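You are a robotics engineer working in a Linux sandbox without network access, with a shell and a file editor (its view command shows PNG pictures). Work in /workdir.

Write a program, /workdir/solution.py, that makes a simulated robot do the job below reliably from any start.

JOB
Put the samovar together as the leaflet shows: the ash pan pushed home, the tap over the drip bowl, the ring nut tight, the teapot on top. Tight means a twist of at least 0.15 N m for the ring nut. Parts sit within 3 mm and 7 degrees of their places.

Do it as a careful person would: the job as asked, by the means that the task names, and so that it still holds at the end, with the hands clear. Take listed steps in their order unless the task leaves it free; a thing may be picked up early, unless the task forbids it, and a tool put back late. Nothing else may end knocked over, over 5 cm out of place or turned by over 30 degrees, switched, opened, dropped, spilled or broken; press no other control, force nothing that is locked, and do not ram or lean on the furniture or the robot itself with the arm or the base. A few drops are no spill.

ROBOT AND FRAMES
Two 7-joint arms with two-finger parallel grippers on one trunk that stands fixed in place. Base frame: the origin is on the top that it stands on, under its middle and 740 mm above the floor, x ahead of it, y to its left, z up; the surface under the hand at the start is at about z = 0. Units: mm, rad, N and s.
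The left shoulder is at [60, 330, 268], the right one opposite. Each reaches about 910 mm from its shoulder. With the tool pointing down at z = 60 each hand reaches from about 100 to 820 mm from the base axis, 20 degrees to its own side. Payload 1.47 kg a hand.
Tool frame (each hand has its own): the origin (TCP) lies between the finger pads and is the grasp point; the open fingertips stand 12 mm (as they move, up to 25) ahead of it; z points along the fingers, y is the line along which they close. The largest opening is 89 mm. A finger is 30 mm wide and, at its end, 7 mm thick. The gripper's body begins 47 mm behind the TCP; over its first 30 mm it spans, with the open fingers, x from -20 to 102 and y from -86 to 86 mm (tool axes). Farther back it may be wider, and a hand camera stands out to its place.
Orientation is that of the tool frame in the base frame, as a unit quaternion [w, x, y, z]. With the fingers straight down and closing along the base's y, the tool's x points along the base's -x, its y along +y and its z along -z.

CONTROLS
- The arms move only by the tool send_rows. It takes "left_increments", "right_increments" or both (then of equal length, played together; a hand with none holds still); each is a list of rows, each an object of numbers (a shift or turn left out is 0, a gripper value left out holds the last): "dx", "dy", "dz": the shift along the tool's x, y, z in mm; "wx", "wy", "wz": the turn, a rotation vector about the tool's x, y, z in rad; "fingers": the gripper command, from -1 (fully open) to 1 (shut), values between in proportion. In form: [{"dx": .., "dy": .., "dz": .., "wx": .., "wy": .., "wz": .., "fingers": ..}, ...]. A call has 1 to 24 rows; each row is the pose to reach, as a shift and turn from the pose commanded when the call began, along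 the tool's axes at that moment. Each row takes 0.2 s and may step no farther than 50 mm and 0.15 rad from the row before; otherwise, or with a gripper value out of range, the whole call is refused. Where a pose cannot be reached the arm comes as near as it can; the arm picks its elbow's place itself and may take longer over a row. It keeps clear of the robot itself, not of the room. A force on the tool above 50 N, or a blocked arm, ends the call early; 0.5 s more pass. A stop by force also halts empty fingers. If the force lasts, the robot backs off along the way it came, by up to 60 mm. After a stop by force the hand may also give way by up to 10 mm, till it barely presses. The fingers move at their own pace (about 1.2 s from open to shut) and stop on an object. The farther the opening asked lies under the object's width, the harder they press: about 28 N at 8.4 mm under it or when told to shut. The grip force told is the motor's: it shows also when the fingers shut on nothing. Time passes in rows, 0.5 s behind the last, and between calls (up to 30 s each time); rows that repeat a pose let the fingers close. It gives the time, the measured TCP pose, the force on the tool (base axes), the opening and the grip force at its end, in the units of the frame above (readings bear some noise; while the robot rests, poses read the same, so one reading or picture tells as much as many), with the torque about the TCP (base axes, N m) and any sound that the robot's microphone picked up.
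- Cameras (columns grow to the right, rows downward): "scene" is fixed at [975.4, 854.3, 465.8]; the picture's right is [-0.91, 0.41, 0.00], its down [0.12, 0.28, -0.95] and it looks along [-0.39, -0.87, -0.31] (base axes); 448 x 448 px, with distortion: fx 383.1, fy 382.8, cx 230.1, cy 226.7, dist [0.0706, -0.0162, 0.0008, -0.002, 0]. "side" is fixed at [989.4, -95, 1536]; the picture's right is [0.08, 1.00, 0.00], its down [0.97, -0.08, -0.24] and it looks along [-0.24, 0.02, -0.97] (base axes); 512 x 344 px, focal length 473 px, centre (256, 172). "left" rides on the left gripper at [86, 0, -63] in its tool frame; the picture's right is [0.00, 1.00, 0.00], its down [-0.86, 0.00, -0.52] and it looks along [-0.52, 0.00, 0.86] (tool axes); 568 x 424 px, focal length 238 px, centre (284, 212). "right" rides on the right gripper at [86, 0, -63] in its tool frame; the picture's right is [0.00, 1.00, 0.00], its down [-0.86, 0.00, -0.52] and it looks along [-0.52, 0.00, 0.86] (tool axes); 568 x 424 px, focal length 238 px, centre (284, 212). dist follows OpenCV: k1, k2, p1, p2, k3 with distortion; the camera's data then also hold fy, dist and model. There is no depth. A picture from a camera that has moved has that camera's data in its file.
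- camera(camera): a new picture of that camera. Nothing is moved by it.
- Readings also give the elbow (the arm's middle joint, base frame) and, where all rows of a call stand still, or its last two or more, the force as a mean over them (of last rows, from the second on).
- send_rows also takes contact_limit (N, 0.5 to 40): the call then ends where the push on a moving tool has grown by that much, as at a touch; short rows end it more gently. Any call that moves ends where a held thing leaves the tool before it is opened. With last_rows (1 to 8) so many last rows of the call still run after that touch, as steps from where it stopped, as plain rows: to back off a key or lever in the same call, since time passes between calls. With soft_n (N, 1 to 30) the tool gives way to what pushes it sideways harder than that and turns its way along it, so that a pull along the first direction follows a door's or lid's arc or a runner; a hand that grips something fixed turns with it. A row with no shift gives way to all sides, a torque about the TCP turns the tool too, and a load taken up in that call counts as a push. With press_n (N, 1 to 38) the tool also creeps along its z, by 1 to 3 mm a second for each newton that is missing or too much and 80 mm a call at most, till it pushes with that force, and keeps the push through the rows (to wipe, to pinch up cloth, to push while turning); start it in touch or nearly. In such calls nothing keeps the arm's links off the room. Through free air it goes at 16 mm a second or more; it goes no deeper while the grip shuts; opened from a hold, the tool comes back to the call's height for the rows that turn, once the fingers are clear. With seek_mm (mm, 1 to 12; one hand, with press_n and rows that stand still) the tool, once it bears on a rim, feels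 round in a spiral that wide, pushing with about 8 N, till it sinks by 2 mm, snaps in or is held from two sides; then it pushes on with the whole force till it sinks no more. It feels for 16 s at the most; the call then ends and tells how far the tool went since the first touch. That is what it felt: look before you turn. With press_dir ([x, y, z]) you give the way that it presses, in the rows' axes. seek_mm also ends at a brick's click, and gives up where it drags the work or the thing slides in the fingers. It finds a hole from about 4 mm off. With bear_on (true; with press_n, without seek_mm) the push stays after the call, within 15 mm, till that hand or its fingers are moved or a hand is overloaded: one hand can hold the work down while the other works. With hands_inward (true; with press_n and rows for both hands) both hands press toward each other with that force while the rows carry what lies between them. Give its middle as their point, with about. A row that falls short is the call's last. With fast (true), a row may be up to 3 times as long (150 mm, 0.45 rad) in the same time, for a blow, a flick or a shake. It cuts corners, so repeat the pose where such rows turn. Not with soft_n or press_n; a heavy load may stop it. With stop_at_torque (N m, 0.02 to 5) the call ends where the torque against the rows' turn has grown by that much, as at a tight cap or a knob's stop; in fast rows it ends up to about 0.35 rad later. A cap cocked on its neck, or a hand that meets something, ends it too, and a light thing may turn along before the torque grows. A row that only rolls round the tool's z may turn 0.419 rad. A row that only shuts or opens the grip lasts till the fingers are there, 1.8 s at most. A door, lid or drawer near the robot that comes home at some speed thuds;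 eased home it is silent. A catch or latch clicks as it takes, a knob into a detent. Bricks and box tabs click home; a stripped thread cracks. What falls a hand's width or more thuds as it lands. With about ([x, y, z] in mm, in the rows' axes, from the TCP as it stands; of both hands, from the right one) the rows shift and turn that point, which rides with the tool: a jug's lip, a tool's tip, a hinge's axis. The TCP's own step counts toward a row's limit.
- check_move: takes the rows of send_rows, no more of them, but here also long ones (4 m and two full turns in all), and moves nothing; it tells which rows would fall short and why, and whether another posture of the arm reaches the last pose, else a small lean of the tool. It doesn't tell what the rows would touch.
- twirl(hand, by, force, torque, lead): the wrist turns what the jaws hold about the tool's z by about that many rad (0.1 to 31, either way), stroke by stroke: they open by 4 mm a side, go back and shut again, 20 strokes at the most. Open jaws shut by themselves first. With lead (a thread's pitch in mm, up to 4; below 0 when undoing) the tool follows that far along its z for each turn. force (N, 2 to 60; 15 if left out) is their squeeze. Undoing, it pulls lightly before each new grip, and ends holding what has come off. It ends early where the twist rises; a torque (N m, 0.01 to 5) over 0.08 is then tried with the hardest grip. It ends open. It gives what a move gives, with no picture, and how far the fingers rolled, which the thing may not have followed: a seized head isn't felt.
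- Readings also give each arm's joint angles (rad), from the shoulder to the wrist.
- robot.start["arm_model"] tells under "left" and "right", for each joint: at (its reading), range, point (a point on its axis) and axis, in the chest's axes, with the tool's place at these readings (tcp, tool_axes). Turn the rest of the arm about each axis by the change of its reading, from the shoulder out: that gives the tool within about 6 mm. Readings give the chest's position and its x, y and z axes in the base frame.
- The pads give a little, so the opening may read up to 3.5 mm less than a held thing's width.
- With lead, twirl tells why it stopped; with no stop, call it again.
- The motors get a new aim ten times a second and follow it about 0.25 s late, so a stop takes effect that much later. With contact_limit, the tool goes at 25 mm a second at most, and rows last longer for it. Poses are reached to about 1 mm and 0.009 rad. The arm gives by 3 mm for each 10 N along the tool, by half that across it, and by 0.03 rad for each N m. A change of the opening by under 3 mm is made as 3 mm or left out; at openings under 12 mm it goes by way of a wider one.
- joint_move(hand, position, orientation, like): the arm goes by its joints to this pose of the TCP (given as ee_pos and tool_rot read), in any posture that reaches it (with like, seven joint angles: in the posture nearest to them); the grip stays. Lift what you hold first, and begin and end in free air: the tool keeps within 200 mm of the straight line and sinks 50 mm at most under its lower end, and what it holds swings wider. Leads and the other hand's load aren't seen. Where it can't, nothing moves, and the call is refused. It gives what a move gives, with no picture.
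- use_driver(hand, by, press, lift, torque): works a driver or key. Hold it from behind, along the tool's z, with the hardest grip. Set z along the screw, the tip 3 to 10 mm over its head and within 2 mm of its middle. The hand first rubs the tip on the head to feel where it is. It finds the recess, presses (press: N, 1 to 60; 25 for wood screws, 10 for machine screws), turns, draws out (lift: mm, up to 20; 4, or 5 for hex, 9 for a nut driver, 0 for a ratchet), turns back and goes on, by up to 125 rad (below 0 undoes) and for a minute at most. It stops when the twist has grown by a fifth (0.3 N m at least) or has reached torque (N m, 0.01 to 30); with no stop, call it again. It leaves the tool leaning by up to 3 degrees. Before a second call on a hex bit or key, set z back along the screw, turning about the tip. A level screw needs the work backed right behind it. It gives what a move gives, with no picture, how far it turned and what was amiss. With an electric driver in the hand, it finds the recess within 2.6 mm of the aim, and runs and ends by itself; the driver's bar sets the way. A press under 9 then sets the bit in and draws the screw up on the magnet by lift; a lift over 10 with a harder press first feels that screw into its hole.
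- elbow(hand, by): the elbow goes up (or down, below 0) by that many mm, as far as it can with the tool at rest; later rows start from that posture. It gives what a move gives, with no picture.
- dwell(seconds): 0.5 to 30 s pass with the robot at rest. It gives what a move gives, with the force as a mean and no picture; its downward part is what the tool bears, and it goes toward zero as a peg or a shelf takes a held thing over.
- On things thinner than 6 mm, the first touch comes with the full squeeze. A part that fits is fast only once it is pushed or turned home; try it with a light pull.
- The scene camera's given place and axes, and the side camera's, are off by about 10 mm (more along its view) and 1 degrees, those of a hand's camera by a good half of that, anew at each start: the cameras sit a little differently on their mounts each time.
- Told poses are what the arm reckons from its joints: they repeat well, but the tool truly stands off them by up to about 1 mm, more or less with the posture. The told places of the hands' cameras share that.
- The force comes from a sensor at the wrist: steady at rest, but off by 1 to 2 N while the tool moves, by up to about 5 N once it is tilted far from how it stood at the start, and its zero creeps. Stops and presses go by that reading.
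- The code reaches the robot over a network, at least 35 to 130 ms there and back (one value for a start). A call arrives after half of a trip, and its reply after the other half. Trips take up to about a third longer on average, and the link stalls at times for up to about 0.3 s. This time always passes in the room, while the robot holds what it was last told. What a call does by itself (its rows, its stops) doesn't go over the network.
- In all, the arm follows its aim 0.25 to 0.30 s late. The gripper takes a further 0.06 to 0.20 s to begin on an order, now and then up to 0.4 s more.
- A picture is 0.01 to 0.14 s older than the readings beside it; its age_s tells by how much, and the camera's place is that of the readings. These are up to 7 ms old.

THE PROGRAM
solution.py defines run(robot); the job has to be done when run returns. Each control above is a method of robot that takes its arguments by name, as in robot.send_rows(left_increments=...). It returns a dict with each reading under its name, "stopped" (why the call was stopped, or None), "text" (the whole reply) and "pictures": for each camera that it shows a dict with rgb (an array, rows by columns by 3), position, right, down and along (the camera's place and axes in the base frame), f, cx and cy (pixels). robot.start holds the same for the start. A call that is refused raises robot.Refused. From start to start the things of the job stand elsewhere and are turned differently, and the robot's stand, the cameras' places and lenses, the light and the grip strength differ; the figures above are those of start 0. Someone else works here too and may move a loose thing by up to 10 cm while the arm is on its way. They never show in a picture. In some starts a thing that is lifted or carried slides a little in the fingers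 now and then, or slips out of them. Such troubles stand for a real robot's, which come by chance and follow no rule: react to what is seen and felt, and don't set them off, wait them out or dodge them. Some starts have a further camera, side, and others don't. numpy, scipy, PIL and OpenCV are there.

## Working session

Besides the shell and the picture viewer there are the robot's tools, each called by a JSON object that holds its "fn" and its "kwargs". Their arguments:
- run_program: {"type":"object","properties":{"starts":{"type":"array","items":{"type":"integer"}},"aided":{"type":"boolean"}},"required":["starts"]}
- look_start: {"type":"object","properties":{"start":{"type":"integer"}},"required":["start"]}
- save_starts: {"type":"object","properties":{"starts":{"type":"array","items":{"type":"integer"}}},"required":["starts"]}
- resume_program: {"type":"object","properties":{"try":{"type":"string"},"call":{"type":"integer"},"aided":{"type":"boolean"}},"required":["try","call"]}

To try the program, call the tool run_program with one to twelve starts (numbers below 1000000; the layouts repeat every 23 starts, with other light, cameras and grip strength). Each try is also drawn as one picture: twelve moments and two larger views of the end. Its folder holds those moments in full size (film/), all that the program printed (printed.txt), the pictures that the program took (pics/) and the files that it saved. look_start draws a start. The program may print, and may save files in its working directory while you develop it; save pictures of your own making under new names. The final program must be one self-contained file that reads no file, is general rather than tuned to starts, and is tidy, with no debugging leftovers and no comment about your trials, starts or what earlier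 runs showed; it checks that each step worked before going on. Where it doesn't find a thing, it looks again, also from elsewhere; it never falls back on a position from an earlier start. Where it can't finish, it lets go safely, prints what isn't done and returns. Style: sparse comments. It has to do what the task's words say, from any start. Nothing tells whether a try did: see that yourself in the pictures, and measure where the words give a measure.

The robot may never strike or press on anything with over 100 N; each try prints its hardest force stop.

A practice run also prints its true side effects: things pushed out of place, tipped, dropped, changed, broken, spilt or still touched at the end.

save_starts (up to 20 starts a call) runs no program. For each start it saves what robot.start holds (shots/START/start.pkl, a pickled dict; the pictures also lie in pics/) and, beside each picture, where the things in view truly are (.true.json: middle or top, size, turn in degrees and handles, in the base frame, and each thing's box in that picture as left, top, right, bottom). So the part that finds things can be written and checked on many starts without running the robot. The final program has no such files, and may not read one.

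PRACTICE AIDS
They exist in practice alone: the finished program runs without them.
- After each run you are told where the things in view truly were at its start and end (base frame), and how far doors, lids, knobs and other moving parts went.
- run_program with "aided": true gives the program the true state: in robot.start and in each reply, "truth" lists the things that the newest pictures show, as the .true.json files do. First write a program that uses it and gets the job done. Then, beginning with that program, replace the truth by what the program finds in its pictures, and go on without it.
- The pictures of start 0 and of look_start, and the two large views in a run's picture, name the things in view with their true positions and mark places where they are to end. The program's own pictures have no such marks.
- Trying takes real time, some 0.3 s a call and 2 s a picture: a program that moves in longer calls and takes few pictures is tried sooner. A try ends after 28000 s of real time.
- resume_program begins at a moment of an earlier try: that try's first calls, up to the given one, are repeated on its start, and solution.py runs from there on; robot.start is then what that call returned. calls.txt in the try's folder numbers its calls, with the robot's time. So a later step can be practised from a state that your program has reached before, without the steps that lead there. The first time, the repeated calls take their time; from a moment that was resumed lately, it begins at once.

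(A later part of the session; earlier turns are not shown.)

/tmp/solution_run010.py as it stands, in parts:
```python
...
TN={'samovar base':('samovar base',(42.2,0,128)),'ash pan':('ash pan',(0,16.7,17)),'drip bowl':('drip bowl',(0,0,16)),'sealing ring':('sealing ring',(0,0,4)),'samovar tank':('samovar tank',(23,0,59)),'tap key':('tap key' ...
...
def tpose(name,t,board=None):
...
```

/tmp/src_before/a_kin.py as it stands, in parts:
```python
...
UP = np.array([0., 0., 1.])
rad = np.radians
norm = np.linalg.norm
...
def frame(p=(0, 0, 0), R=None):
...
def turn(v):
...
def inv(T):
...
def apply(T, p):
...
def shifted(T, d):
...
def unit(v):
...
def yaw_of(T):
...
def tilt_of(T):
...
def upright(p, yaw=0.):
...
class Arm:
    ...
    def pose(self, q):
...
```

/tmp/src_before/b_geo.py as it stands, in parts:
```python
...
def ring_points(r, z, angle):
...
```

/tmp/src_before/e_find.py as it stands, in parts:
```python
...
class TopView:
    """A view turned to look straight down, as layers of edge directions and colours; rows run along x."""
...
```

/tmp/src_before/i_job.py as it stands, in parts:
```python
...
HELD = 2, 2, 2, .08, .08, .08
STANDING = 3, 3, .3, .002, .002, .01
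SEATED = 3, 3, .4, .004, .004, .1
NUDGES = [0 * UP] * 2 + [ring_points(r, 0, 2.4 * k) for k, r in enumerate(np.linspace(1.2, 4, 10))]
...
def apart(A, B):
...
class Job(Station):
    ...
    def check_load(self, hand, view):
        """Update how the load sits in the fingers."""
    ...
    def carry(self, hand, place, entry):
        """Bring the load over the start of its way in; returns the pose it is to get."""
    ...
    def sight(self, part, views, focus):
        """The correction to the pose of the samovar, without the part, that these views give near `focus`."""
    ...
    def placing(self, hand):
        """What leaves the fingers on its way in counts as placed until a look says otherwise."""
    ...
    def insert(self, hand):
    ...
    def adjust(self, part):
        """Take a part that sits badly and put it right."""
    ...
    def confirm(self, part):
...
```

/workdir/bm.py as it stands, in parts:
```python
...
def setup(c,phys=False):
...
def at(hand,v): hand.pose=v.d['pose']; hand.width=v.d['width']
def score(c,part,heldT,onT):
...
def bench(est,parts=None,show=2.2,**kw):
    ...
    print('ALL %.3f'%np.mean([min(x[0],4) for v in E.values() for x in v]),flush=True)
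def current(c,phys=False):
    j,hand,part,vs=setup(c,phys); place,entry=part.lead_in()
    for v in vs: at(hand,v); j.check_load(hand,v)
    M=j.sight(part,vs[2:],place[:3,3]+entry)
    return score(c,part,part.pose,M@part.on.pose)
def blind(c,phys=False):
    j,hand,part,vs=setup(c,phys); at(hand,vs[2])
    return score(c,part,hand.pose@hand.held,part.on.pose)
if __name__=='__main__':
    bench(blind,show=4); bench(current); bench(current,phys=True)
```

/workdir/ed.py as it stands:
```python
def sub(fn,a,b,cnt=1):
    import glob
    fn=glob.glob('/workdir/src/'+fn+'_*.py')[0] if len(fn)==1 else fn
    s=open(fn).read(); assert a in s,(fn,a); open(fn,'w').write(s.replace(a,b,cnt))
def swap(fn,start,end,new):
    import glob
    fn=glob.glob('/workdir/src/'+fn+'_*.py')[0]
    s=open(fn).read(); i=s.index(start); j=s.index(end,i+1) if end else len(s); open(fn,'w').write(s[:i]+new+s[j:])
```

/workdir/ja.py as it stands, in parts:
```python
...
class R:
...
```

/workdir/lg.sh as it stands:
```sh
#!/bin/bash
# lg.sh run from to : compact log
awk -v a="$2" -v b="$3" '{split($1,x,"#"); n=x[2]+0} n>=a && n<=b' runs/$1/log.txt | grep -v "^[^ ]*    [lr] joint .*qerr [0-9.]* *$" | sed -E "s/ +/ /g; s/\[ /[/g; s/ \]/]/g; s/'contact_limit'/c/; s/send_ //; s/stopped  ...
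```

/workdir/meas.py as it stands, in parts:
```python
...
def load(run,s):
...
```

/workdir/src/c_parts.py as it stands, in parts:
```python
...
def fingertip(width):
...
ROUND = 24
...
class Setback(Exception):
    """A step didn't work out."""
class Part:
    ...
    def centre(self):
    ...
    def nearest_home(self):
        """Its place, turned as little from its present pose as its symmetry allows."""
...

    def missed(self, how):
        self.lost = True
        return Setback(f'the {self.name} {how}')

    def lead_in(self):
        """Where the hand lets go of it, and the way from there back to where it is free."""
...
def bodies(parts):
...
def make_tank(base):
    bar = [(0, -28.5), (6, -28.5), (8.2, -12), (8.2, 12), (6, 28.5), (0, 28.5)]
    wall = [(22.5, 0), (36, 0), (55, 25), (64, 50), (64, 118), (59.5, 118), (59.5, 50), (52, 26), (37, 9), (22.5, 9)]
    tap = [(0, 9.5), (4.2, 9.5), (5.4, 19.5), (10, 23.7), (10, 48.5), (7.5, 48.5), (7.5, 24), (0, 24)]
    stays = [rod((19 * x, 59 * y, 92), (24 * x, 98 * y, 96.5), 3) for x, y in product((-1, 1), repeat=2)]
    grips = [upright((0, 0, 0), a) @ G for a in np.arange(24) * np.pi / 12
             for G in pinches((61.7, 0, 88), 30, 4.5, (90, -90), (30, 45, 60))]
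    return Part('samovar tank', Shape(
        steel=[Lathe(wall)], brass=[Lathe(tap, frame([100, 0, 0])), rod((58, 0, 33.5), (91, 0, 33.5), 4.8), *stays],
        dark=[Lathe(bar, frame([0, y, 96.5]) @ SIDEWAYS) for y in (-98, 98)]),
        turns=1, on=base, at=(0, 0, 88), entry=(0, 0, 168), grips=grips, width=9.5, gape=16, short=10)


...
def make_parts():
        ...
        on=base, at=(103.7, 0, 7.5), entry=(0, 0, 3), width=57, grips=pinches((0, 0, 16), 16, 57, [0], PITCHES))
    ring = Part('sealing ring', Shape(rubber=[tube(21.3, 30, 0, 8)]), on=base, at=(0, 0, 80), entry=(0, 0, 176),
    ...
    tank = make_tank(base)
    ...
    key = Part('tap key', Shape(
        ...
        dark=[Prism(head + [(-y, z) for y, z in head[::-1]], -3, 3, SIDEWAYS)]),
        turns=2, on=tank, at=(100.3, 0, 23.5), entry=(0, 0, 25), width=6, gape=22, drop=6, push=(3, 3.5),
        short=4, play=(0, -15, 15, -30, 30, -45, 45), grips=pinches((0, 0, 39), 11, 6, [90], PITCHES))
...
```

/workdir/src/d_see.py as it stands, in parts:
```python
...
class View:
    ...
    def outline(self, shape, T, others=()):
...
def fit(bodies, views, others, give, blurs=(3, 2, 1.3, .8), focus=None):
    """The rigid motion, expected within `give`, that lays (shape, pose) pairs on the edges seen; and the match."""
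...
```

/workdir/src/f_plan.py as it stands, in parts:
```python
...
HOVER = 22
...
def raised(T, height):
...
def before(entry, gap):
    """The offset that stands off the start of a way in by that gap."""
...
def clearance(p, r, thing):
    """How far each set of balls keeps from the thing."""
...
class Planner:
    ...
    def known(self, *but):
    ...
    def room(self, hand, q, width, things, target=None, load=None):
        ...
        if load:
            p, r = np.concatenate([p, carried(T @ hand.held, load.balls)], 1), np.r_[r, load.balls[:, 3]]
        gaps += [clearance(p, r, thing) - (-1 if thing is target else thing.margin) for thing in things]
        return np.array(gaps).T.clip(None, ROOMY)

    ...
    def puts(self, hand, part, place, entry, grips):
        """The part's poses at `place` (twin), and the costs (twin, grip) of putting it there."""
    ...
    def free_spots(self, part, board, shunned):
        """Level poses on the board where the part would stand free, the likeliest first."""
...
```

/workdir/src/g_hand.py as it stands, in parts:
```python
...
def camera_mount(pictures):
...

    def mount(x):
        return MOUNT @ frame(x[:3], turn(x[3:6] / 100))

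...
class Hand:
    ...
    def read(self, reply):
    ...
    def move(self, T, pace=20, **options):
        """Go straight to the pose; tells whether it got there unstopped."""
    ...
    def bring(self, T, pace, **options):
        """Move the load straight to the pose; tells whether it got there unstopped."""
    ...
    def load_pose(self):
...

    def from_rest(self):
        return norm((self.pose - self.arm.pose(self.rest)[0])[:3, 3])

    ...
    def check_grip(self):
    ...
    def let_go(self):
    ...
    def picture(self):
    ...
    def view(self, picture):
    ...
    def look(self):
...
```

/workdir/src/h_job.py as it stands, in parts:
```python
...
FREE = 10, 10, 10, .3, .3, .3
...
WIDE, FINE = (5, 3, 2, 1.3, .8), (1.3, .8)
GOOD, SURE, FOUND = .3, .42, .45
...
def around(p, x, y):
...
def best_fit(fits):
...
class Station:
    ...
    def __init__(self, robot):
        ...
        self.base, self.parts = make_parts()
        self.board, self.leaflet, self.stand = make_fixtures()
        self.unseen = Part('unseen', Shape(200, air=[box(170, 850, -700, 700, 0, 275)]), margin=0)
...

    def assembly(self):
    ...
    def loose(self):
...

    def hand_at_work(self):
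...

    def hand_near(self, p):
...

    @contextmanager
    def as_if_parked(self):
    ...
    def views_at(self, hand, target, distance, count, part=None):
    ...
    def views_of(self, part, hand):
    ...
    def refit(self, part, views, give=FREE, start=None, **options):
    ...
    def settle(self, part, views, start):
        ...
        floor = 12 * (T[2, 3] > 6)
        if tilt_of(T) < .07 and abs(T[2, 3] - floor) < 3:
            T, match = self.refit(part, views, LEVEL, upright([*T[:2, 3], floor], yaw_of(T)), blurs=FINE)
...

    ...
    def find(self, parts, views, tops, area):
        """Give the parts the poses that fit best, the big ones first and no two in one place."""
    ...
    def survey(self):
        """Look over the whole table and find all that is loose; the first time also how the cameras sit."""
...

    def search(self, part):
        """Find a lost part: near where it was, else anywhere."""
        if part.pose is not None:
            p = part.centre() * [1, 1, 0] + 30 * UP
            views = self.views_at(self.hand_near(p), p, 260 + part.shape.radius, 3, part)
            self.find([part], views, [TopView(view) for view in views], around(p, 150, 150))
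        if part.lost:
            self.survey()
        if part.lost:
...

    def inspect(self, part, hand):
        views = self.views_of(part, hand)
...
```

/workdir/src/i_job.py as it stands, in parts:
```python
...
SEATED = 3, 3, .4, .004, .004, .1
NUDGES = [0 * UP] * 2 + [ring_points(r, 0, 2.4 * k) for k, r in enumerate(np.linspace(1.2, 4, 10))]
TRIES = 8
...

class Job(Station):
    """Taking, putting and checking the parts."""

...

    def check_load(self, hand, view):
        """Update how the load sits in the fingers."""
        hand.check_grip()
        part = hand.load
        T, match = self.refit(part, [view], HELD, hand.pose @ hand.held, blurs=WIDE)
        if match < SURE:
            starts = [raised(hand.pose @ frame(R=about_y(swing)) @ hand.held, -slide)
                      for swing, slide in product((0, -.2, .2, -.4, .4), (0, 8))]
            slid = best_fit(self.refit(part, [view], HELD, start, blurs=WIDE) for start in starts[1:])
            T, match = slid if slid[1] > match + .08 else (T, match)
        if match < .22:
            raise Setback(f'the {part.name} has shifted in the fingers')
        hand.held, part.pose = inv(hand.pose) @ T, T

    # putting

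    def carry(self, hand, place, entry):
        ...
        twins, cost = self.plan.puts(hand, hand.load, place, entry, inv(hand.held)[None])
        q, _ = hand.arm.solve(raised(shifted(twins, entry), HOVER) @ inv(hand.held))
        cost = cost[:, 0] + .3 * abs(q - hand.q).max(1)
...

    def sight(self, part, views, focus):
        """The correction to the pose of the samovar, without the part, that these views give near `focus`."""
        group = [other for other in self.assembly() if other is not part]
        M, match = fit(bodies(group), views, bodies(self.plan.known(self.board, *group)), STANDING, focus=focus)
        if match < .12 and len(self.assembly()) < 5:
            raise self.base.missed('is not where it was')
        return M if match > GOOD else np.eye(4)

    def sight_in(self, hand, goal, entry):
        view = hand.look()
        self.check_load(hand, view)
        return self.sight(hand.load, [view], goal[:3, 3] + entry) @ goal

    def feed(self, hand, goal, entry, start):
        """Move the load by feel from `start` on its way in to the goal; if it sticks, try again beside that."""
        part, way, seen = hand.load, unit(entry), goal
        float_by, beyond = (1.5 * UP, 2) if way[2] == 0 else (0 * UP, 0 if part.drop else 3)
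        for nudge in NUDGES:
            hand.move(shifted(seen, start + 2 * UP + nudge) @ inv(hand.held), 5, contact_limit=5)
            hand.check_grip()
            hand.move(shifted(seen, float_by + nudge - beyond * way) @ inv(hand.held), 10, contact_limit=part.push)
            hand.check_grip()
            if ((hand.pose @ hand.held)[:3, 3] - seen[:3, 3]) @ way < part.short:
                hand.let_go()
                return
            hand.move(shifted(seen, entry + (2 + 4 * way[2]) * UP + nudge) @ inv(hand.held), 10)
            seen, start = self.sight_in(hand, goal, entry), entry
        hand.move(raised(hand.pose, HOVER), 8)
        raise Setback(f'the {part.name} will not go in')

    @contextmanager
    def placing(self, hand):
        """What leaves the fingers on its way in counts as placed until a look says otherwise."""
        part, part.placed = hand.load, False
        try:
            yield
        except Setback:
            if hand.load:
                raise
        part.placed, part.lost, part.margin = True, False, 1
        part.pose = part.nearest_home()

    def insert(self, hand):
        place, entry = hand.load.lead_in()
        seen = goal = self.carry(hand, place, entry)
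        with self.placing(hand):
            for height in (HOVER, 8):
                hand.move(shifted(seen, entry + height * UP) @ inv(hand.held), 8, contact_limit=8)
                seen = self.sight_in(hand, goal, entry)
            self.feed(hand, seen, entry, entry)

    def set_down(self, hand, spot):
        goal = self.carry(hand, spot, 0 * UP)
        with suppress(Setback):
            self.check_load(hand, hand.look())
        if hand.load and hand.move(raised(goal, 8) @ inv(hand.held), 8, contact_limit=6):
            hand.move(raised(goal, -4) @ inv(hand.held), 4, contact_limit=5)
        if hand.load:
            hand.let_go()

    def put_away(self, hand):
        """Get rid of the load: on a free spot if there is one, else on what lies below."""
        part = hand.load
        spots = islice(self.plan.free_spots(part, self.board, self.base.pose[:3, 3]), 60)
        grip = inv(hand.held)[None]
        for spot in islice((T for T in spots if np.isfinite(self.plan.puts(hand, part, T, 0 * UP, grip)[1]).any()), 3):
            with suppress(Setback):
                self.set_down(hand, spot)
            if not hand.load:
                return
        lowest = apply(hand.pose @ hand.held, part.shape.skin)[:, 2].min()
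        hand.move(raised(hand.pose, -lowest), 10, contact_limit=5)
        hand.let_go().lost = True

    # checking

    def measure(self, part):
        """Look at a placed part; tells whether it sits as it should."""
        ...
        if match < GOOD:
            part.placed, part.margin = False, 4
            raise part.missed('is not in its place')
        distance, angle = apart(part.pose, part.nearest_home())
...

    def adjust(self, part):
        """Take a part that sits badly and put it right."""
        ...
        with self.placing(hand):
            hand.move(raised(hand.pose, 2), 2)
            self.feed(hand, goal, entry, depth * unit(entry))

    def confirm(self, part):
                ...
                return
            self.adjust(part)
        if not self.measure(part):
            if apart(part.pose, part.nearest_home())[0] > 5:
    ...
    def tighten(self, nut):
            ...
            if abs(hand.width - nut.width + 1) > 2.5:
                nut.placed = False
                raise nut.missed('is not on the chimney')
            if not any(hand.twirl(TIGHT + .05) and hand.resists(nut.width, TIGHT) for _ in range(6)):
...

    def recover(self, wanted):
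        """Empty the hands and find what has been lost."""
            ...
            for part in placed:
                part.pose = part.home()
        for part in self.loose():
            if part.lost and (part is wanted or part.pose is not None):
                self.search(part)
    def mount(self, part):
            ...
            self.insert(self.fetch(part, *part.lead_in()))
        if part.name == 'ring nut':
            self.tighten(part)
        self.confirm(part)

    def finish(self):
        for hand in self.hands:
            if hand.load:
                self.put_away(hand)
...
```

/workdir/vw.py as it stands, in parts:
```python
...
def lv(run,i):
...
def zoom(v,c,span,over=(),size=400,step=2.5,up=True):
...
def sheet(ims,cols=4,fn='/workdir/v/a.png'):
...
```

View /workdir/v/a.png

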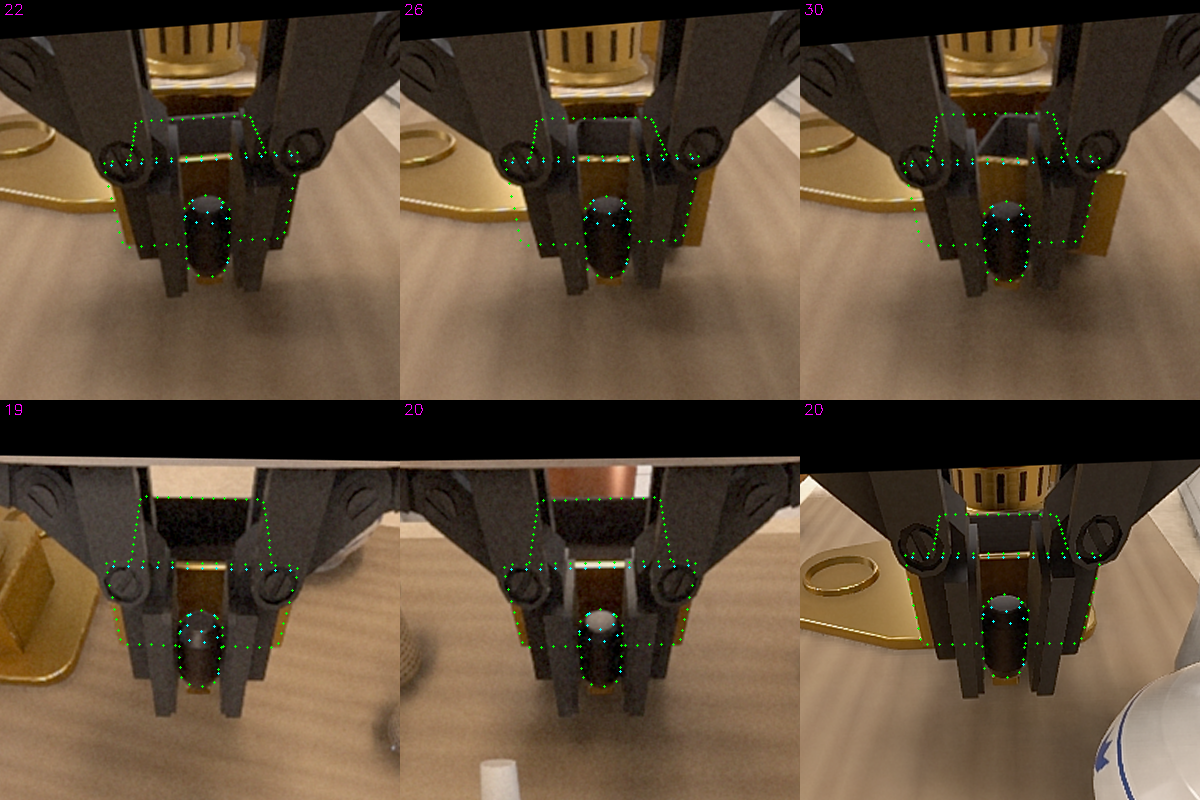

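```bash
cd /workdir; ./lg.sh 010_start2084 36 75 165 | head -40
```

```text
96s#40 settle ash pan [16, 17] m=0.58 [566.3 75.3 11.1] err [-1.3 -0.3 -0.9] tilt 0.1/0 yaw -0.3
117s#42 r [0 0 0] at [625.6 87.3 116.8] F [0.1 -0.4 0.1] w 34.0 0.1 
117s#43 settle ash pan [16, 17, 18] m=0.62 [566.1 74.3 8.3] err [-1.5 -0.8 -3.9] tilt 1.0/0 yaw 0.3
117s#43 fit ash pan [18] m=0.71 [566. 74.6 7.9] err [-1.6 -0.7 -4.1] tilt 0.7/0 yaw 0.3
117s#43 grasp ash pan right 
134s#44 r [1.7 -1.1 35.8] {c: 8} at [629.1 89.4 81.4] F [0. -0.1 0.3] w 34.0 0.0 
137s#45 r [-1.5 0.1 37.7] {c: 6} at [630.2 89. 43.2] F [-0.2 -0.2 -0.2] w 34.0 0.1 
138s#46 r [0 0 0] at [630.2 89. 43.5] F [-0.3 -0.6 0.4] w 15.6 26.1 
140s#47 r [0.9 0.2 -15.] at [630. 89.1 58.3] F [0.1 -0.2 -0.7] w 15.6 26.1 
142s#48 r [2.8 0.7 -44.9] at [630.1 89. 103.6] F [0. -0.3 -0.7] w 15.6 25.7 
142s#49 fit ash pan [19] m=0.58 [562.8 73.9 66.7] err [-5. -1.1 -5.3] tilt 1.6/1 yaw 0.4
142s#49 set_down right 
173s#51 fit ash pan [20] m=0.68 [604.4 94.8 29.9] err [2.9 -0.8 -5.] tilt 1.0/0 yaw 0.5
205s#52 r [-0.5 -0.2 11.9] {c: 6} at [536.8 95.3 54.9] F [0.1 -0.4 -0.7] w 15.6 26.1 
209s#53 r [-1.7 0.1 14.7] {c: 5} at [538.8 96.6 43.3] F [-0.1 -0.2 0.9] w 15.6 26.1 STOP5 the force on the tool cha 
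211s#54 r [0 0 0] at [538.8 96.6 43.2] F [0.1 -0.6 0.4] w 24.8 0.1 
213s#55 r [0.1 -0.1 -25.] at [539.7 96.2 68.1] F [-0.1 -0.3 0.4] w 24.8 0.0 
217s#56 r [0.3 -0.1 -45.] at [542. 95.5 113.2] F [0.2 -0.3 0.1] w 24.8 0.1 
217s#56 inspect ash pan right 
260s#60 settle ash pan [21, 22] m=0.60 [603.2 96. 10.8] err [-0.5 -1. -1.2] tilt 0.0/0 yaw -0.2
260s#60 fetch ash pan 
260s#60 inspect ash pan right 
296s#64 settle ash pan [23, 24] m=0.58 [602.9 95.9 10.7] err [-0.7 -0.9 -1.3] tilt 0.0/0 yaw -0.4
332s#67 r [0 0 0] at [531.1 96.4 116.8] F [-0.1 -0.3 0.3] w 34.8 0.2 
332s#68 settle ash pan [23, 24, 25] m=0.60 [602.8 95.9 10.3] err [-0.9 -1. -1.7] tilt 0.0/0 yaw -0.4
332s#68 fit ash pan [25] m=0.68 [602.6 95.8 9.1] err [-0.8 -1.1 -2.6] tilt 1.1/0 yaw -0.6
332s#68 grasp ash pan right 
356s#69 r [1. 0.2 33.] {c: 8} at [532.4 96.5 83.5] F [0.1 -0.3 0.] w 34.8 0.1 
358s#70 r [-1.2 0. 37.3] {c: 6} at [535.9 96.9 46.2] F [-0.2 -0.3 0.1] w 34.8 0.2 
360s#71 r [0 0 0] at [535.8 96.8 46.4] F [-0.5 -0.6 0.2] w 15.6 23.9 
363s#72 r [-1. 0.1 -15.] at [536.6 96.3 61.4] F [-0.2 -0.6 -0.9] w 15.6 24.1 
367s#73 r [-3. 0.2 -44.9] at [536.3 96.4 106.5] F [-0.2 -0.1 -0.6] w 15.6 24.2 
367s#74 fit ash pan [26] m=0.62 [605.1 95.5 68.4] err [0.5 -0.3 -3.4] tilt 0.6/0 yaw 0.4
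367s#74 insert right 
367s#74 SETBACK insert no clear way for the arm
367s#74 mount ash pan 
367s#74 put_away right 
367s#74 set_down right 
```

```bash
cd /workdir; cat > e1.py <<'E'
from ed import *
sub('h',"abs(T[2, 3] - floor) < 3:","abs(T[2, 3] - floor) < 5.5:")
swap('i',"NUDGES =","TRIES =","NUDGES = [0, 0] + [2 * np.exp(.8j * np.pi * k) for k in range(5)]\n")
sub('i',"class Job(Station):",'''def levelled(M, p):
    """The level motion that takes the point p across the table as M does."""
    spin = upright((0, 0, 0), yaw_of(M))
    return shifted(spin, (apply(M, p) - apply(spin, p)) * [1, 1, 0])


class Job(Station):''')
swap('i',"    def check_load(","    # putting",'''    def check_load(self, hand, view):
        """Update how the load sits in the fingers."""
        hand.check_grip()
        part = hand.load
        T, match = self.refit(part, [view], HELD, hand.load_pose(), blurs=WIDE)
        slid = best_fit(self.refit(part, [view], HELD, start, blurs=WIDE) for start in hand.slides())
        if slid[1] > match + .07:
            T, match = slid
        if match < GOOD:
            raise Setback(f'the {part.name} has shifted in the fingers')
        hand.held, part.pose, view.load = inv(hand.pose) @ T, T, [(part.shape, T)]

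''')
sub('g',"    def from_rest(self):",'''    def slides(self):
        """Poses that the load may have taken by swinging or sliding between the pads."""
        p, tip, T = apply(self.held, self.load.shape.skin), fingertip(self.width), self.load_pose()
        off = norm(p - np.c_[p[:, 0].clip(-14, 14), np.sign(p[:, 1]) * self.width / 2, p[:, 2].clip(tip - 30, tip)],
                   axis=1)
        pinch = apply(self.pose, p[off < off.min() + 2].mean(0) * [1, 0, 1])
        swings = [angle * self.pose[:3, 1] for angle in (0, -.2, .2, -.42, .42, -.65, .65)]
        swings += [angle * T[:3, 2] for angle in (-.2, .2) if self.load.turns < ROUND]
        return [frame(pinch - sunk * UP, turn(v)) @ frame(-pinch) @ T for v in swings for sunk in (0, 7)][1:]

    def from_rest(self):''')
sub('i',"raised(shifted(twins, entry), HOVER) @ inv","shifted(twins, before(entry, HOVER)) @ inv")
swap('i',"    def sight(self","    @contextmanager",'''    def sight(self, part, views, focus):
        """The correction to the pose of the samovar, without the part, that these views give near `focus`."""
        group = [other for other in self.assembly() if other is not part]
        others = [other for other in self.plan.known(self.board, *group) if other is not part or part.placed]
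        M, match = fit(bodies(group), views, bodies(others), STANDING, focus=focus)
        if match < .12 and len(self.assembly()) < 5:
            raise self.base.missed('is not where it was')
        return M if match > GOOD else np.eye(4)

    def sight_in(self, hand, goal, entry, views):
        """The goal as the hand's camera sees it, with one more picture."""
        views.append(hand.look())
        self.check_load(hand, views[-1])
        focus = goal[:3, 3] + entry
        return levelled(self.sight(hand.load, views[-2:], focus), focus) @ goal

    def advance(self, hand, goal, way):
        """Move the load by feel toward the goal, slowly at first; returns how far short it stays."""
        part, level = hand.load, way[2] == 0
        beyond = 0 if part.drop else 3
        for reach, pace, limit in zip((12, np.inf), (1.4, 10), part.push):
            left = hand.load_pose()[:3, 3] - goal[:3, 3]
            step = min(left @ way + beyond, reach) * way + level * (reach > 12) * (left[2] - 1) * UP
            if not hand.bring(shifted(hand.load_pose(), -step), pace, contact_limit=limit, soft_n=1.5):
                break
            if left @ way + beyond <= reach:
                break
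        return (hand.load_pose()[:3, 3] - goal[:3, 3]) @ way

    def feed(self, hand, goal, seen, entry, start, views):
        """Put the load in from `start` on its way to the goal; where it sticks, try again beside that."""
        part, way = hand.load, unit(entry)
        for nudge in NUDGES:
            aside = nudge.real * goal[:3, 0] + nudge.imag * np.cross(way, goal[:3, 0])
            hand.bring(shifted(seen, before(start, 3) + aside), 4, contact_limit=5)
            short = self.advance(hand, seen, way)
            if short < part.short:
                hand.let_go()
                return
            start = min(short + 3, norm(entry)) * way
            hand.bring(shifted(hand.load_pose(), before(start, 5) - short * way), 4, contact_limit=8)
            seen = self.sight_in(hand, goal, entry, views)
        if hand.bring(shifted(hand.load_pose(), entry - start), 10, contact_limit=10):
            hand.bring(shifted(seen, before(entry, HOVER)), 8, contact_limit=8)
            raise Setback(f'the {part.name} will not go in')
        hand.let_go()

''')
swap('i',"    def insert(","    # checking",'''    def insert(self, hand):
        place, entry = hand.load.lead_in()
        seen = goal = self.carry(hand, place, entry)
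        views = []
        with self.placing(hand):
            for gap in (HOVER, 8):
                hand.bring(shifted(seen, before(entry, gap)), 8, contact_limit=8)
                seen = self.sight_in(hand, goal, entry, views)
            self.feed(hand, goal, seen, entry, entry, views)

    def set_down(self, hand, spot):
        goal = self.carry(hand, spot, 0 * UP)
        with suppress(Setback):
            self.check_load(hand, hand.look())
        if hand.load and hand.bring(raised(goal, 8), 8, contact_limit=6):
            hand.bring(raised(goal, -16), 4, contact_limit=5)
        if hand.load:
            hand.let_go()

    def put_away(self, hand):
        """Get rid of the load: on a free spot if there is one, else on what lies below."""
        part, grip = hand.load, inv(hand.held)[None]
        spots = (raised(T, 10) for T in islice(self.plan.free_spots(part, self.board, self.base.pose[:3, 3]), 60))
        for spot in islice((T for T in spots if np.isfinite(self.plan.puts(hand, part, T, 0 * UP, grip)[1]).any()), 3):
            with suppress(Setback):
                self.set_down(hand, spot)
            if not hand.load:
                return
        lowest = apply(hand.load_pose(), part.shape.skin)[:, 2].min()
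        hand.move(raised(hand.pose, -lowest), 10, contact_limit=5)
        hand.let_go().lost = True

''')
swap('i',"    def measure(","    def adjust(",'''    def shift_samovar(self, M):
        for part in self.assembly():
            part.pose = M @ part.pose

    def measure(self, part):
        """Look at a placed part; tells whether it sits as it should."""
        views, focus = self.views_of(part, self.hand_at_work()), part.centre()
        M = self.sight(part, views, focus)
        self.shift_samovar(M)
        home, entry = part.nearest_home(), part.home()[:3, :3] @ part.entry
        part.pose, match = self.refit(part, views, SEATED, home)
        starts = [home]
        if match < SURE:
            starts += [shifted(home, s * unit(entry)) for s in np.arange(12, norm(entry) + 9, 12)]
            starts += [shifted(home, entry) @ frame(R=turn(ring_points(.4, 0, a))) for a in np.arange(5) * 1.26]
        T, loose_match = best_fit(self.refit(part, views, FREE, start) for start in starts)
        if loose_match > match + .08:
            part.pose, match = T, loose_match
        self.shift_samovar(levelled(M, focus) @ inv(M))
        if match < GOOD:
            part.placed, part.margin = False, 4
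            raise part.missed('is not in its place')
        distance, angle = apart(part.pose, part.nearest_home())
        return distance < part.leeway and angle < rad(4.5)

''')
sub('i',"            hand.move(raised(hand.pose, 2), 2)\n            self.feed(hand, goal, entry, depth * unit(entry))","            hand.bring(raised(hand.load_pose(), 2), 2, contact_limit=12)\n            self.feed(hand, goal, goal, entry, depth * unit(entry), [])")
sub('i',"            self.adjust(part)\n","            (self.tighten if part is self.nut else self.adjust)(part)\n")
sub('i',"        if part.name == 'ring nut':","        if part is self.nut:")
sub('h',"        self.board, self.leaflet, self.stand =","        self.nut = next(part for part in self.parts if part.name == 'ring nut')\n        self.board, self.leaflet, self.stand =")
sub('i',"        self.confirm(part)\n\n    def finish","        self.confirm(part)\n        for hand in self.hands:\n            hand.blocked.clear()\n\n    def finish")
swap('h',"    def search(","    def inspect(",'''    def search(self, part):
        """Look for a lost part near where it was."""
        if part.pose is not None:
            p = part.centre() * [1, 1, 0] + 30 * UP
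            views = self.views_at(self.hand_near(p), p, 260 + part.shape.radius, 3, part)
            self.find([part], views, [TopView(view) for view in views], around(p, 150, 150))

''')
swap('i',"    def recover(","    def mount(",'''    def locate(self, part, due=False):
        """Find a lost part: near where it was, on the samovar if it is due there, or anywhere."""
        self.search(part)
        if part.lost and due:
            part.pose = part.home()
            self.count_placed(part)
            with suppress(Setback):
                self.measure(part)
        if part.lost:
            part.pose = None
            self.survey()
        if part.lost:
            raise Setback(f'the {part.name} was not found')

    def recover(self, wanted):
        """Empty the hands and find what has been lost."""
        for hand in self.hands:
            if hand.load:
                self.put_away(hand)
        if self.base.lost:
            placed = self.assembly()[1:]
            for part in placed:
                part.pose = None
            self.locate(self.base)
            for part in placed:
                part.pose = part.home()
        for part in self.loose():
            if part.lost and (part is wanted or part.pose is not None):
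                self.locate(part, part is wanted)

''')
sub('i',"        part.placed, part.lost, part.margin = True, False, 1\n        part.pose = part.nearest_home()\n","        part.count_placed()\n")
sub('i',"            part.pose = part.home()\n            self.count_placed(part)\n","            part.pose = part.home()\n            part.count_placed()\n")
sub('c',"    def missed(self, how):","    def count_placed(self):\n        self.pose, self.placed, self.lost = self.nearest_home(), True, False\n\n    def missed(self, how):")
sub('c',"self.lost = True\n        return Setback","self.placed, self.lost = False, True\n        return Setback")
sub('i',"            part.placed, part.margin = False, 4\n","")
sub('i',"                nut.placed = False\n","")
sub('f',"(-1 if thing is target else thing.margin)","(-1 if thing is target else 1 if thing.placed else thing.margin)")
E
python3 e1.py; grep -n "margin" src/*.py | cut -c1-140
```

```text
src/c_parts.py:67:                 gape=22, squeeze=10, margin=4, drop=0, play=(0,), push=(5, 6), short=2.5, leeway=2.8, sight=None):
src/c_parts.py:71:        self.squeeze, self.margin, self.drop, self.play = squeeze, margin, drop, rad(play)
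src/c_parts.py:121:        copper=[Lathe([(16.5, 80), (19.75, 80), (19.75, 253.7), (16.5, 256.5)])]), turns=1, margin=1, sight=(30, 0, 90), 
src/c_parts.py:196:    board = Part('board', Shape(25, wood=[box(-165, 165, -430, 430, 0, 12)]), turns=2, margin=0)
src/c_parts.py:199:                   turns=1, margin=12)
src/f_plan.py:35:    local, far = apply(inv(thing.pose), p), ROOMY + thing.margin
src/f_plan.py:72:        gaps += [clearance(p, r, thing) - (-1 if thing is target else 1 if thing.placed else thing.margin) for thing in thi
src/h_job.py:33:        self.unseen = Part('unseen', Shape(200, air=[box(170, 850, -700, 700, 0, 275)]), margin=0)
```

```bash
cd /workdir; export OMP_NUM_THREADS=1 OPENBLAS_NUM_THREADS=1; cat > e1.py <<'E'
from ed import *
sub('i','''        slid = best_fit(self.refit(part, [view], HELD, start, blurs=WIDE) for start in hand.slides())
        if slid[1] > match + .07:
            T, match = slid
        if match < GOOD:
''','''        for _ in range(3):
            slid = best_fit(self.refit(part, [view], HELD, start, blurs=WIDE) for start in hand.slides(T))
            if slid[1] <= 1.135 * match:
                break
            T, match = slid
        if match < .28:
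''')
sub('g','''    def slides(self):
        """Poses that the load may have taken by swinging or sliding between the pads."""
        p, tip, T = apply(self.held, self.load.shape.skin), fingertip(self.width), self.load_pose()
''','''    def slides(self, T):
        """Poses that the load may have taken from T by swinging or sliding between the pads."""
        p, tip = apply(inv(self.pose) @ T, self.load.shape.skin), fingertip(self.width)
''')
sub('i',"before(start, 5) - short * way), 4,","(norm(start) + 5 - short) * way), 4,")
sub('i',"        goal = self.carry(hand, spot, 0 * UP)\n","        goal = self.carry(hand, raised(spot, 8), 0 * UP)\n")
sub('i',"hand.bring(raised(goal, 8), 8, contact_limit=6):\n            hand.bring(raised(goal, -16), 4,","hand.bring(goal, 8, contact_limit=6):\n            hand.bring(raised(goal, -13), 3,")
sub('i','''        spots = (raised(T, 10) for T in islice(self.plan.free_spots(part, self.board, self.base.pose[:3, 3]), 60))
        for spot in islice((T for T in spots if np.isfinite(self.plan.puts(hand, part, T, 0 * UP, grip)[1]).any()), 3):
''','''        spots = (T for T in islice(self.plan.free_spots(part, self.board, self.base.pose[:3, 3]), 80)
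                 if np.isfinite(self.plan.puts(hand, part, raised(T, 8), 0 * UP, grip)[1]).any())
        for spot in islice(spots, 3):
''')
sub('f',"        gaps += [clearance(p, r, thing) - (-1 if thing is target else 1 if thing.placed else thing.margin) for thing in things]","        gaps += [clearance(p, r, t) - (-1 if t is target else 1 if t.placed else t.margin) for t in things]")
swap_bm='''def current(c,phys=True,n=2,held=None,anchor=False):
    j,hand,part,vs=setup(c,phys); place,entry=part.lead_in(); h0=hand.held.copy()
    for v in vs:
        at(hand,v); T,m=j.refit(part,[v],held or HELD,hand.pose@(h0 if anchor else hand.held),blurs=WIDE); hand.held=inv(hand.pose)@T; part.pose=T; v.load=[]
        v.mine=[(part.shape,T)]
    for v in vs: v.load=v.mine
    f=place[:3,3]+entry; M=levelled(j.sight(part,vs[-n:],f),f)
    return score(c,part,part.pose,M@part.on.pose)
'''
s=open('bm.py').read(); i=s.index('def current'); k=s.index('def blind'); s=s[:i]+swap_bm+s[k:]; s=s[:s.index("if __name__")]; open('bm.py','w').write(s)
E
python3 e1.py; cat > t.py <<'E'
from bm import *
for kw in ([dict(n=1),dict(n=2),dict(n=2,anchor=True)],[dict(n=2,held=(2,2,.5,.08,.08,.08)),dict(n=2,held=(1,1,.3,.03,.03,.03)),dict(n=2,held=(2,2,.3,.01,.01,.03))])[int(sys.argv[1])]:
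    print(kw); bench(current,show=9,**kw)
E
(python3 t.py 0 > o1.txt & python3 t.py 1 > o2.txt; wait); cat o1.txt o2.txt | python3 -c "
import sys,re
for l in sys.stdin:
    m=re.match(r'(.*?) +n=\d+ med (\S+) mean (\S+)',l)
    print(m[1][-5:],m[3],end='|') if m else print(l.strip(),end='\n' if l.startswith('ALL') else ' ')"
```

```text
{'n': 1} h pan 1.06| bowl 0.85| ring 0.77| tank 1.49|p key 1.86|k lid 1.09|g nut 1.27|crown 0.89|eapot 1.82|fuser 1.23|t lid 0.87|ALL 1.168
{'n': 2} h pan 0.87| bowl 0.82| ring 0.74| tank 1.71|p key 1.99|k lid 1.06|g nut 1.23|crown 0.86|eapot 1.79|fuser 1.18|t lid 0.82|ALL 1.149
{'n': 2, 'anchor': True} h pan 0.94| bowl 0.84| ring 0.73| tank 2.06|p key 1.94|k lid 1.06|g nut 1.16|crown 0.85|eapot 2.09|fuser 1.14|t lid 0.71|ALL 1.189
{'n': 2, 'held': (2, 2, 0.5, 0.08, 0.08, 0.08)} h pan 0.97| bowl 0.87| ring 0.75| tank 1.94|p key 1.76|k lid 1.05|g nut 1.12|crown 0.87|eapot 1.89|fuser 1.15|t lid 0.73|ALL 1.160
{'n': 2, 'held': (1, 1, 0.3, 0.03, 0.03, 0.03)} h pan 0.85| bowl 0.93| ring 0.75| tank 1.91|p key 1.80|k lid 1.04|g nut 1.00|crown 0.89|eapot 1.86|fuser 1.05|t lid 0.70|ALL 1.132
{'n': 2, 'held': (2, 2, 0.3, 0.01, 0.01, 0.03)} h pan 0.95| bowl 0.93| ring 0.74| tank 1.78|p key 1.75|k lid 0.98|g nut 1.02|crown 0.89|eapot 2.82|fuser 1.06|t lid 0.69|ALL 1.201
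```

```bash
cd /workdir; export OMP_NUM_THREADS=1 OPENBLAS_NUM_THREADS=1; cat > t.py <<'E'
from bm import *
H=(1.2,1.2,.4,.05,.05,.05)
for name in sys.argv[1:]:
  for c in C:
    if not c['part'].endswith(name): continue
    j,hand,part,vs=setup(c,True); place,entry=part.lead_in(); hs=[]
    for v in vs:
        at(hand,v); j.check_load(hand,v)
    f=place[:3,3]+entry; t=tpose(part.name,dict(c['t'],tilt=0)); o=tpose(part.on.name,dict(c['o'],tilt=0)); Rt=upright((0,0,0),np.arctan2(hand.pose[1,0],hand.pose[0,0]))[:3,:3]
    tip=np.array(TN[part.name][1],float)
    eh=apply(part.pose,tip)-apply(t,tip); es=[apply(levelled(j.sight(part,vs[-n:],f),f)@part.on.pose,part.at)-apply(o,part.at) for n in(1,2)]
    print(name,c['run'][-4:],c['i']+2,'pitch %.0f'%np.degrees(np.arctan2(-hand.held[2,0],-hand.held[2,2])),'held',eh@Rt,'t%.0f/%d'%(np.degrees(tilt_of(part.pose)),c['t']['tilt']),'y%.0f'%((np.degrees(yaw_of(part.pose))+90-c['t']['yaw']+90)%180-90),'prior',((apply(part.on.pose,part.at)-apply(o,part.at))@Rt)[:2],'tgt',(es[0]@Rt)[:2],(es[1]@Rt)[:2])
E
sed -i 's/^HELD = .*/HELD = 1.2, 1.2, .4, .05, .05, .05/' src/i_job.py; (python3 t.py 'r tank' > o1.txt & python3 t.py key teapot > o2.txt; wait); cat o1.txt o2.txt | sed -E 's/ +/ /g; s/\[ /[/g'
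```

```text
r tank 2073 51 pitch 9 held [1.1 1.3 -0.9] t2/1 y-0 prior [0.7 0.6] tgt [1.1 1. ] [1.1 1.1]
r tank 2075 51 pitch -11 held [2.2 -1.1 -2.4] t1/1 y-0 prior [-0.1 0.2] tgt [0.4 -1.5] [2. 0.9]
r tank 2077 81 pitch 36 held [0.9 -0.5 -1.4] t0/1 y-0 prior [0.1 -0. ] tgt [1.3 0.3] [1.2 0.3]
r tank 2079 54 pitch -39 held [3.5 -0.6 -2.1] t2/1 y-2 prior [-0.4 -0.5] tgt [0.4 1.7] [-0.3 -0.9]
r tank 2080 45 pitch 9 held [-1.2 0.3 -0.8] t0/0 y-1 prior [-0.5 0.8] tgt [1.7 0.2] [1.8 0.1]
r tank 2088 80 pitch 3 held [1.6 1.2 0.4] t1/1 y0 prior [1.8 1.1] tgt [1.1 0.6] [1.1 0.6]
r tank 2090 55 pitch 23 held [-0.1 -0.6 -0.5] t0/0 y-1 prior [-0.5 -0.1] tgt [2.8 -0.1] [-0.5 -0.5]
key 2073 59 pitch 0 held [0.3 0.8 -0.3] t1/1 y-1 prior [1.2 -0.5] tgt [2.7 -0.2] [2.6 -0.3]
key 2075 59 pitch 1 held [-1.2 -0.1 -0.2] t0/1 y-0 prior [0.7 -1.5] tgt [1.3 -1.5] [1.3 -1.5]
key 2077 90 pitch -1 held [0.1 -0.1 -0.4] t1/2 y-1 prior [-0.6 1.1] tgt [0.7 1.2] [1.3 1.1]
key 2080 53 pitch -1 held [1.2 0.4 -0.5] t1/1 y0 prior [2.5 0.7] tgt [1.8 1. ] [2. 1.]
key 2088 91 pitch -0 held [-0.9 -1.3 2.2] t1/3 y0 prior [-1. -2.7] tgt [-0.6 -2. ] [-0.2 -2. ]
key 2090 63 pitch -0 held [-1. -0.9 -0.1] t0/1 y0 prior [-0.6 -2. ] tgt [0.4 -2.3] [0.3 -2.3]
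key 2092 58 pitch 1 held [-0.3 -0. -0.7] t0/1 y1 prior [-2.2 0.9] tgt [-0.3 1. ] [-0.3 1.1]
teapot 2073 108 pitch 1 held [-0.8 0.4 -0.4] t5/4 y1 prior [0.8 0.3] tgt [1.2 0.9] [1.2 0.8]
teapot 2075 106 pitch 0 held [1.9 -0.2 -0.1] t0/0 y-0 prior [0.7 0.1] tgt [0.7 0.1] [0.7 0.1]
teapot 2077 134 pitch 0 held [0.7 0.2 -0.4] t2/2 y-0 prior [-0.7 0.6] tgt [-0.7 0.6] [-0.7 0.6]
teapot 2080 88 pitch 0 held [2.5 0.6 -0.5] t1/1 y-0 prior [0.8 0.1] tgt [0.8 0.1] [0.8 0.1]
teapot 2088 130 pitch 0 held [29.3 -5.5 73.8] t77/14 y1 prior [-1.1 -1.5] tgt [-1.2 -1.2] [-1.3 -1.3]
teapot 2090 102 pitch -0 held [1.2 0.4 0.7] t1/2 y-0 prior [0.2 1.4] tgt [0.2 1.4] [0.2 1.4]
teapot 2092 102 pitch 1 held [-1.1 0.6 -0.1] t1/2 y-0 prior [0.3 -0.9] tgt [1. -0.4] [1. -0.4]
```

```bash
cd /workdir; export OMP_NUM_THREADS=1 OPENBLAS_NUM_THREADS=1; cat > t.py <<'E'
from bm import *
c=[c for c in C if c['part']=='teapot' and c['run'].endswith('2088')][0]
j,hand,part,vs=setup(c,True); ims=[]
for v in vs:
    at(hand,v); T0=hand.load_pose(); m0=j.refit(part,[v],HELD,T0,blurs=WIDE)[1]; v.load=[]; j.check_load(hand,v); v.load=[]
    print(m0,j.refit(part,[v],HELD,part.pose,blurs=FINE)[1],len(v.outline(part.shape,T0)[0]),len(v.outline(part.shape,part.pose)[0]),np.degrees(tilt_of(part.pose)),v.d['truth']['small teapot']['tilt'],apply(inv(hand.pose),T0[:3,3]))
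    ims.append(zoom(v,apply(T0,(0,20,33)),220,[(part.shape,part.pose)],step=5))
sheet(ims,3)
E
python3 t.py
```

```text
0.2968399658779934 0.3166195998618652 60 66 0.7213240468605063 10 [-51.7  -0.5  69. ]
0.2889744659189534 0.4066726816290552 66 28 39.76052161075371 13 [-51.5  -0.8  69.3]
0.38555877195763155 0.4096968697761401 28 24 77.14150617172497 14 [-74.5  -1.4  32.2]
```

View /workdir/v/a.png

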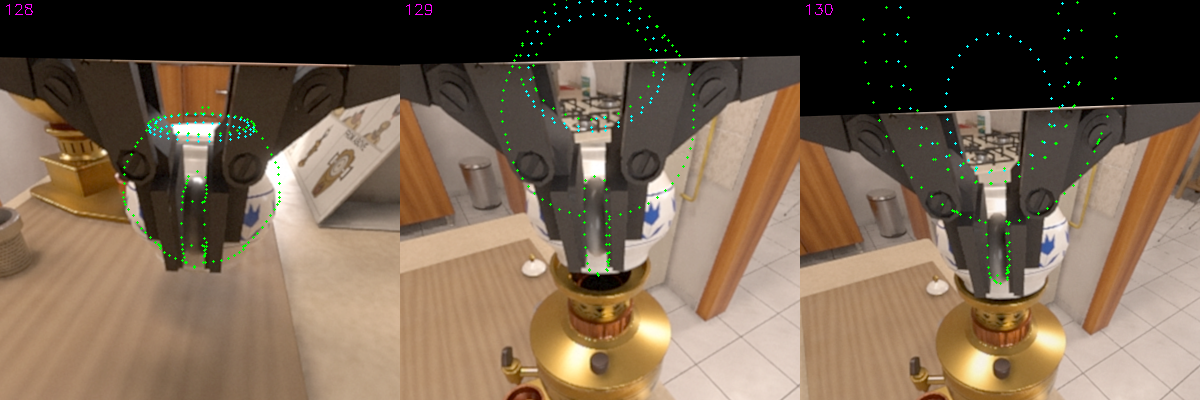

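```bash
cd /workdir; export OMP_NUM_THREADS=1 OPENBLAS_NUM_THREADS=1; cat > e1.py <<'E'
from ed import *
swap('i',"        part = hand.load\n        T, match = self.refit(part, [view], HELD","        if match < .28:",'''        part = hand.load
        expected = len(view.outline(part.shape, hand.load_pose())[0]) + 1

        def fitted(start):
            T, match = self.refit(part, [view], HELD, start, blurs=WIDE)
            return T, match * min(1.15 * len(view.outline(part.shape, T)[0]) / expected, 1)

        T, match = fitted(hand.load_pose())
        for _ in range(3):
            slid = best_fit(map(fitted, hand.slides(T)))
            if slid[1] <= 1.135 * match:
                break
            T, match = slid
''')
sub('i',"if match < .28:","if match < .25:")
sub('c',"(10, 48.5), (7.5, 48.5)","(10, 47), (7.5, 47)")
sub('c',"at=(100.3, 0, 23.5), entry=(0, 0, 25)","at=(100.3, 0, 23), entry=(0, 0, 24)")
E
python3 e1.py; cat > t.py <<'E'
from ja import *
IDX=pickle.load(open('idx.pkl','rb'))
J=Job(R()); hand=J.hands[0]; last=None; n=0
def err(part,T,t): return norm(apply(T,TN[part.name][1])-t['centre']),np.degrees(tilt_of(T))-t['tilt']
runs=sorted({d['run'] for d in IDX})[int(sys.argv[1])::2]
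for k,d in enumerate(IDX):
    if not d['load'] or d['run'] not in runs: last=None; continue
    v=lv(d['run'],d['i'])
    for x in J.plan.things: x.pose=d['poses'].get(x.name)
    J.unseen.pose=None; part=next(x for x in J.plan.things if x.name==d['load'])
    if last!=d['load']: hand.held=d['held'].copy()
    last=d['load']; hand.load=part; hand.pose=d['pose']; hand.width=d['width']; hand.hold=0
    t=(d['truth'] or {}).get(TN[d['load']][0]); s=''
    try: J.check_load(hand,v)
    except Setback: s='SHIFTED'
    if t:
        e=err(part,hand.load_pose(),t); n+=1
        if s or e[0]>4 or abs(e[1])>5: print(d['run'][-4:],d['i'],part.name[-6:],'t',t['tilt'],'e%.0f/%.0f'%e,s,end=' | ')
print(n)
E
(python3 t.py 0 > o1.txt & python3 t.py 1 > o2.txt; wait); cat o1.txt o2.txt; cat > t.py <<'E'
from bm import *
bench(current,parts=['key'],show=1)
E
python3 t.py
```

```text
2070 23 sh pan t 1 e4/-0  | 2070 24 sh pan t 2 e5/-2  | 2070 25 sh pan t 2 e7/-1  | 2070 26 sh pan t 3 e9/-2  | 2070 27 sh pan t 3 e11/-1  | 2070 28 sh pan t 2 e12/-1  | 2070 29 sh pan t 3 e14/-1  | 2070 30 sh pan t 3 e16/-1  | 2070 31 sh pan t 3 e18/-1  | 2070 32 sh pan t 2 e20/0  | 2070 33 sh pan t 2 e21/0  | 2070 34 sh pan t 11 e14/-2  | 2088 26 r base t 4 e8/-3  | 2088 128 teapot t 10 e10/-9  | 2088 129 teapot t 13 e12/-9  | 2088 130 teapot t 14 e18/1  | 247
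2079 53 r tank t 1 e4/-0  | 2084 19 sh pan t 1 e9/1  | 2084 20 sh pan t 0 e7/1  | 2084 31 sh pan t 0 e4/1  | 2084 36 sh pan t 0 e5/1  | 2084 37 sh pan t 1 e4/-1  | 2084 41 sh pan t 0 e4/1  | 2084 46 sh pan t 0 e4/1  | 2084 51 sh pan t 0 e4/1  | 2084 52 sh pan t 1 e4/0  | 2089 19 r tank t 3 e8/-0  | 2089 20 r tank t 8 e11/-6  | 2092 47 r tank t 17 e20/-15  | 2092 48 r tank t 18 e18/-15  | 2092 49 r tank t 4 e22/12  | 2092 50 r tank t 5 e22/9  | 2092 95 teapot t 27 e3/5  | 2092 96 teapot t 3 e47/30  | 115
tap key       n=7 med 1.26 mean 1.41  2073/59:1.8 2075/59:2.6 2077/90:1.3 2090/63:1.7 2092/58:1.0
ALL 1.414
```

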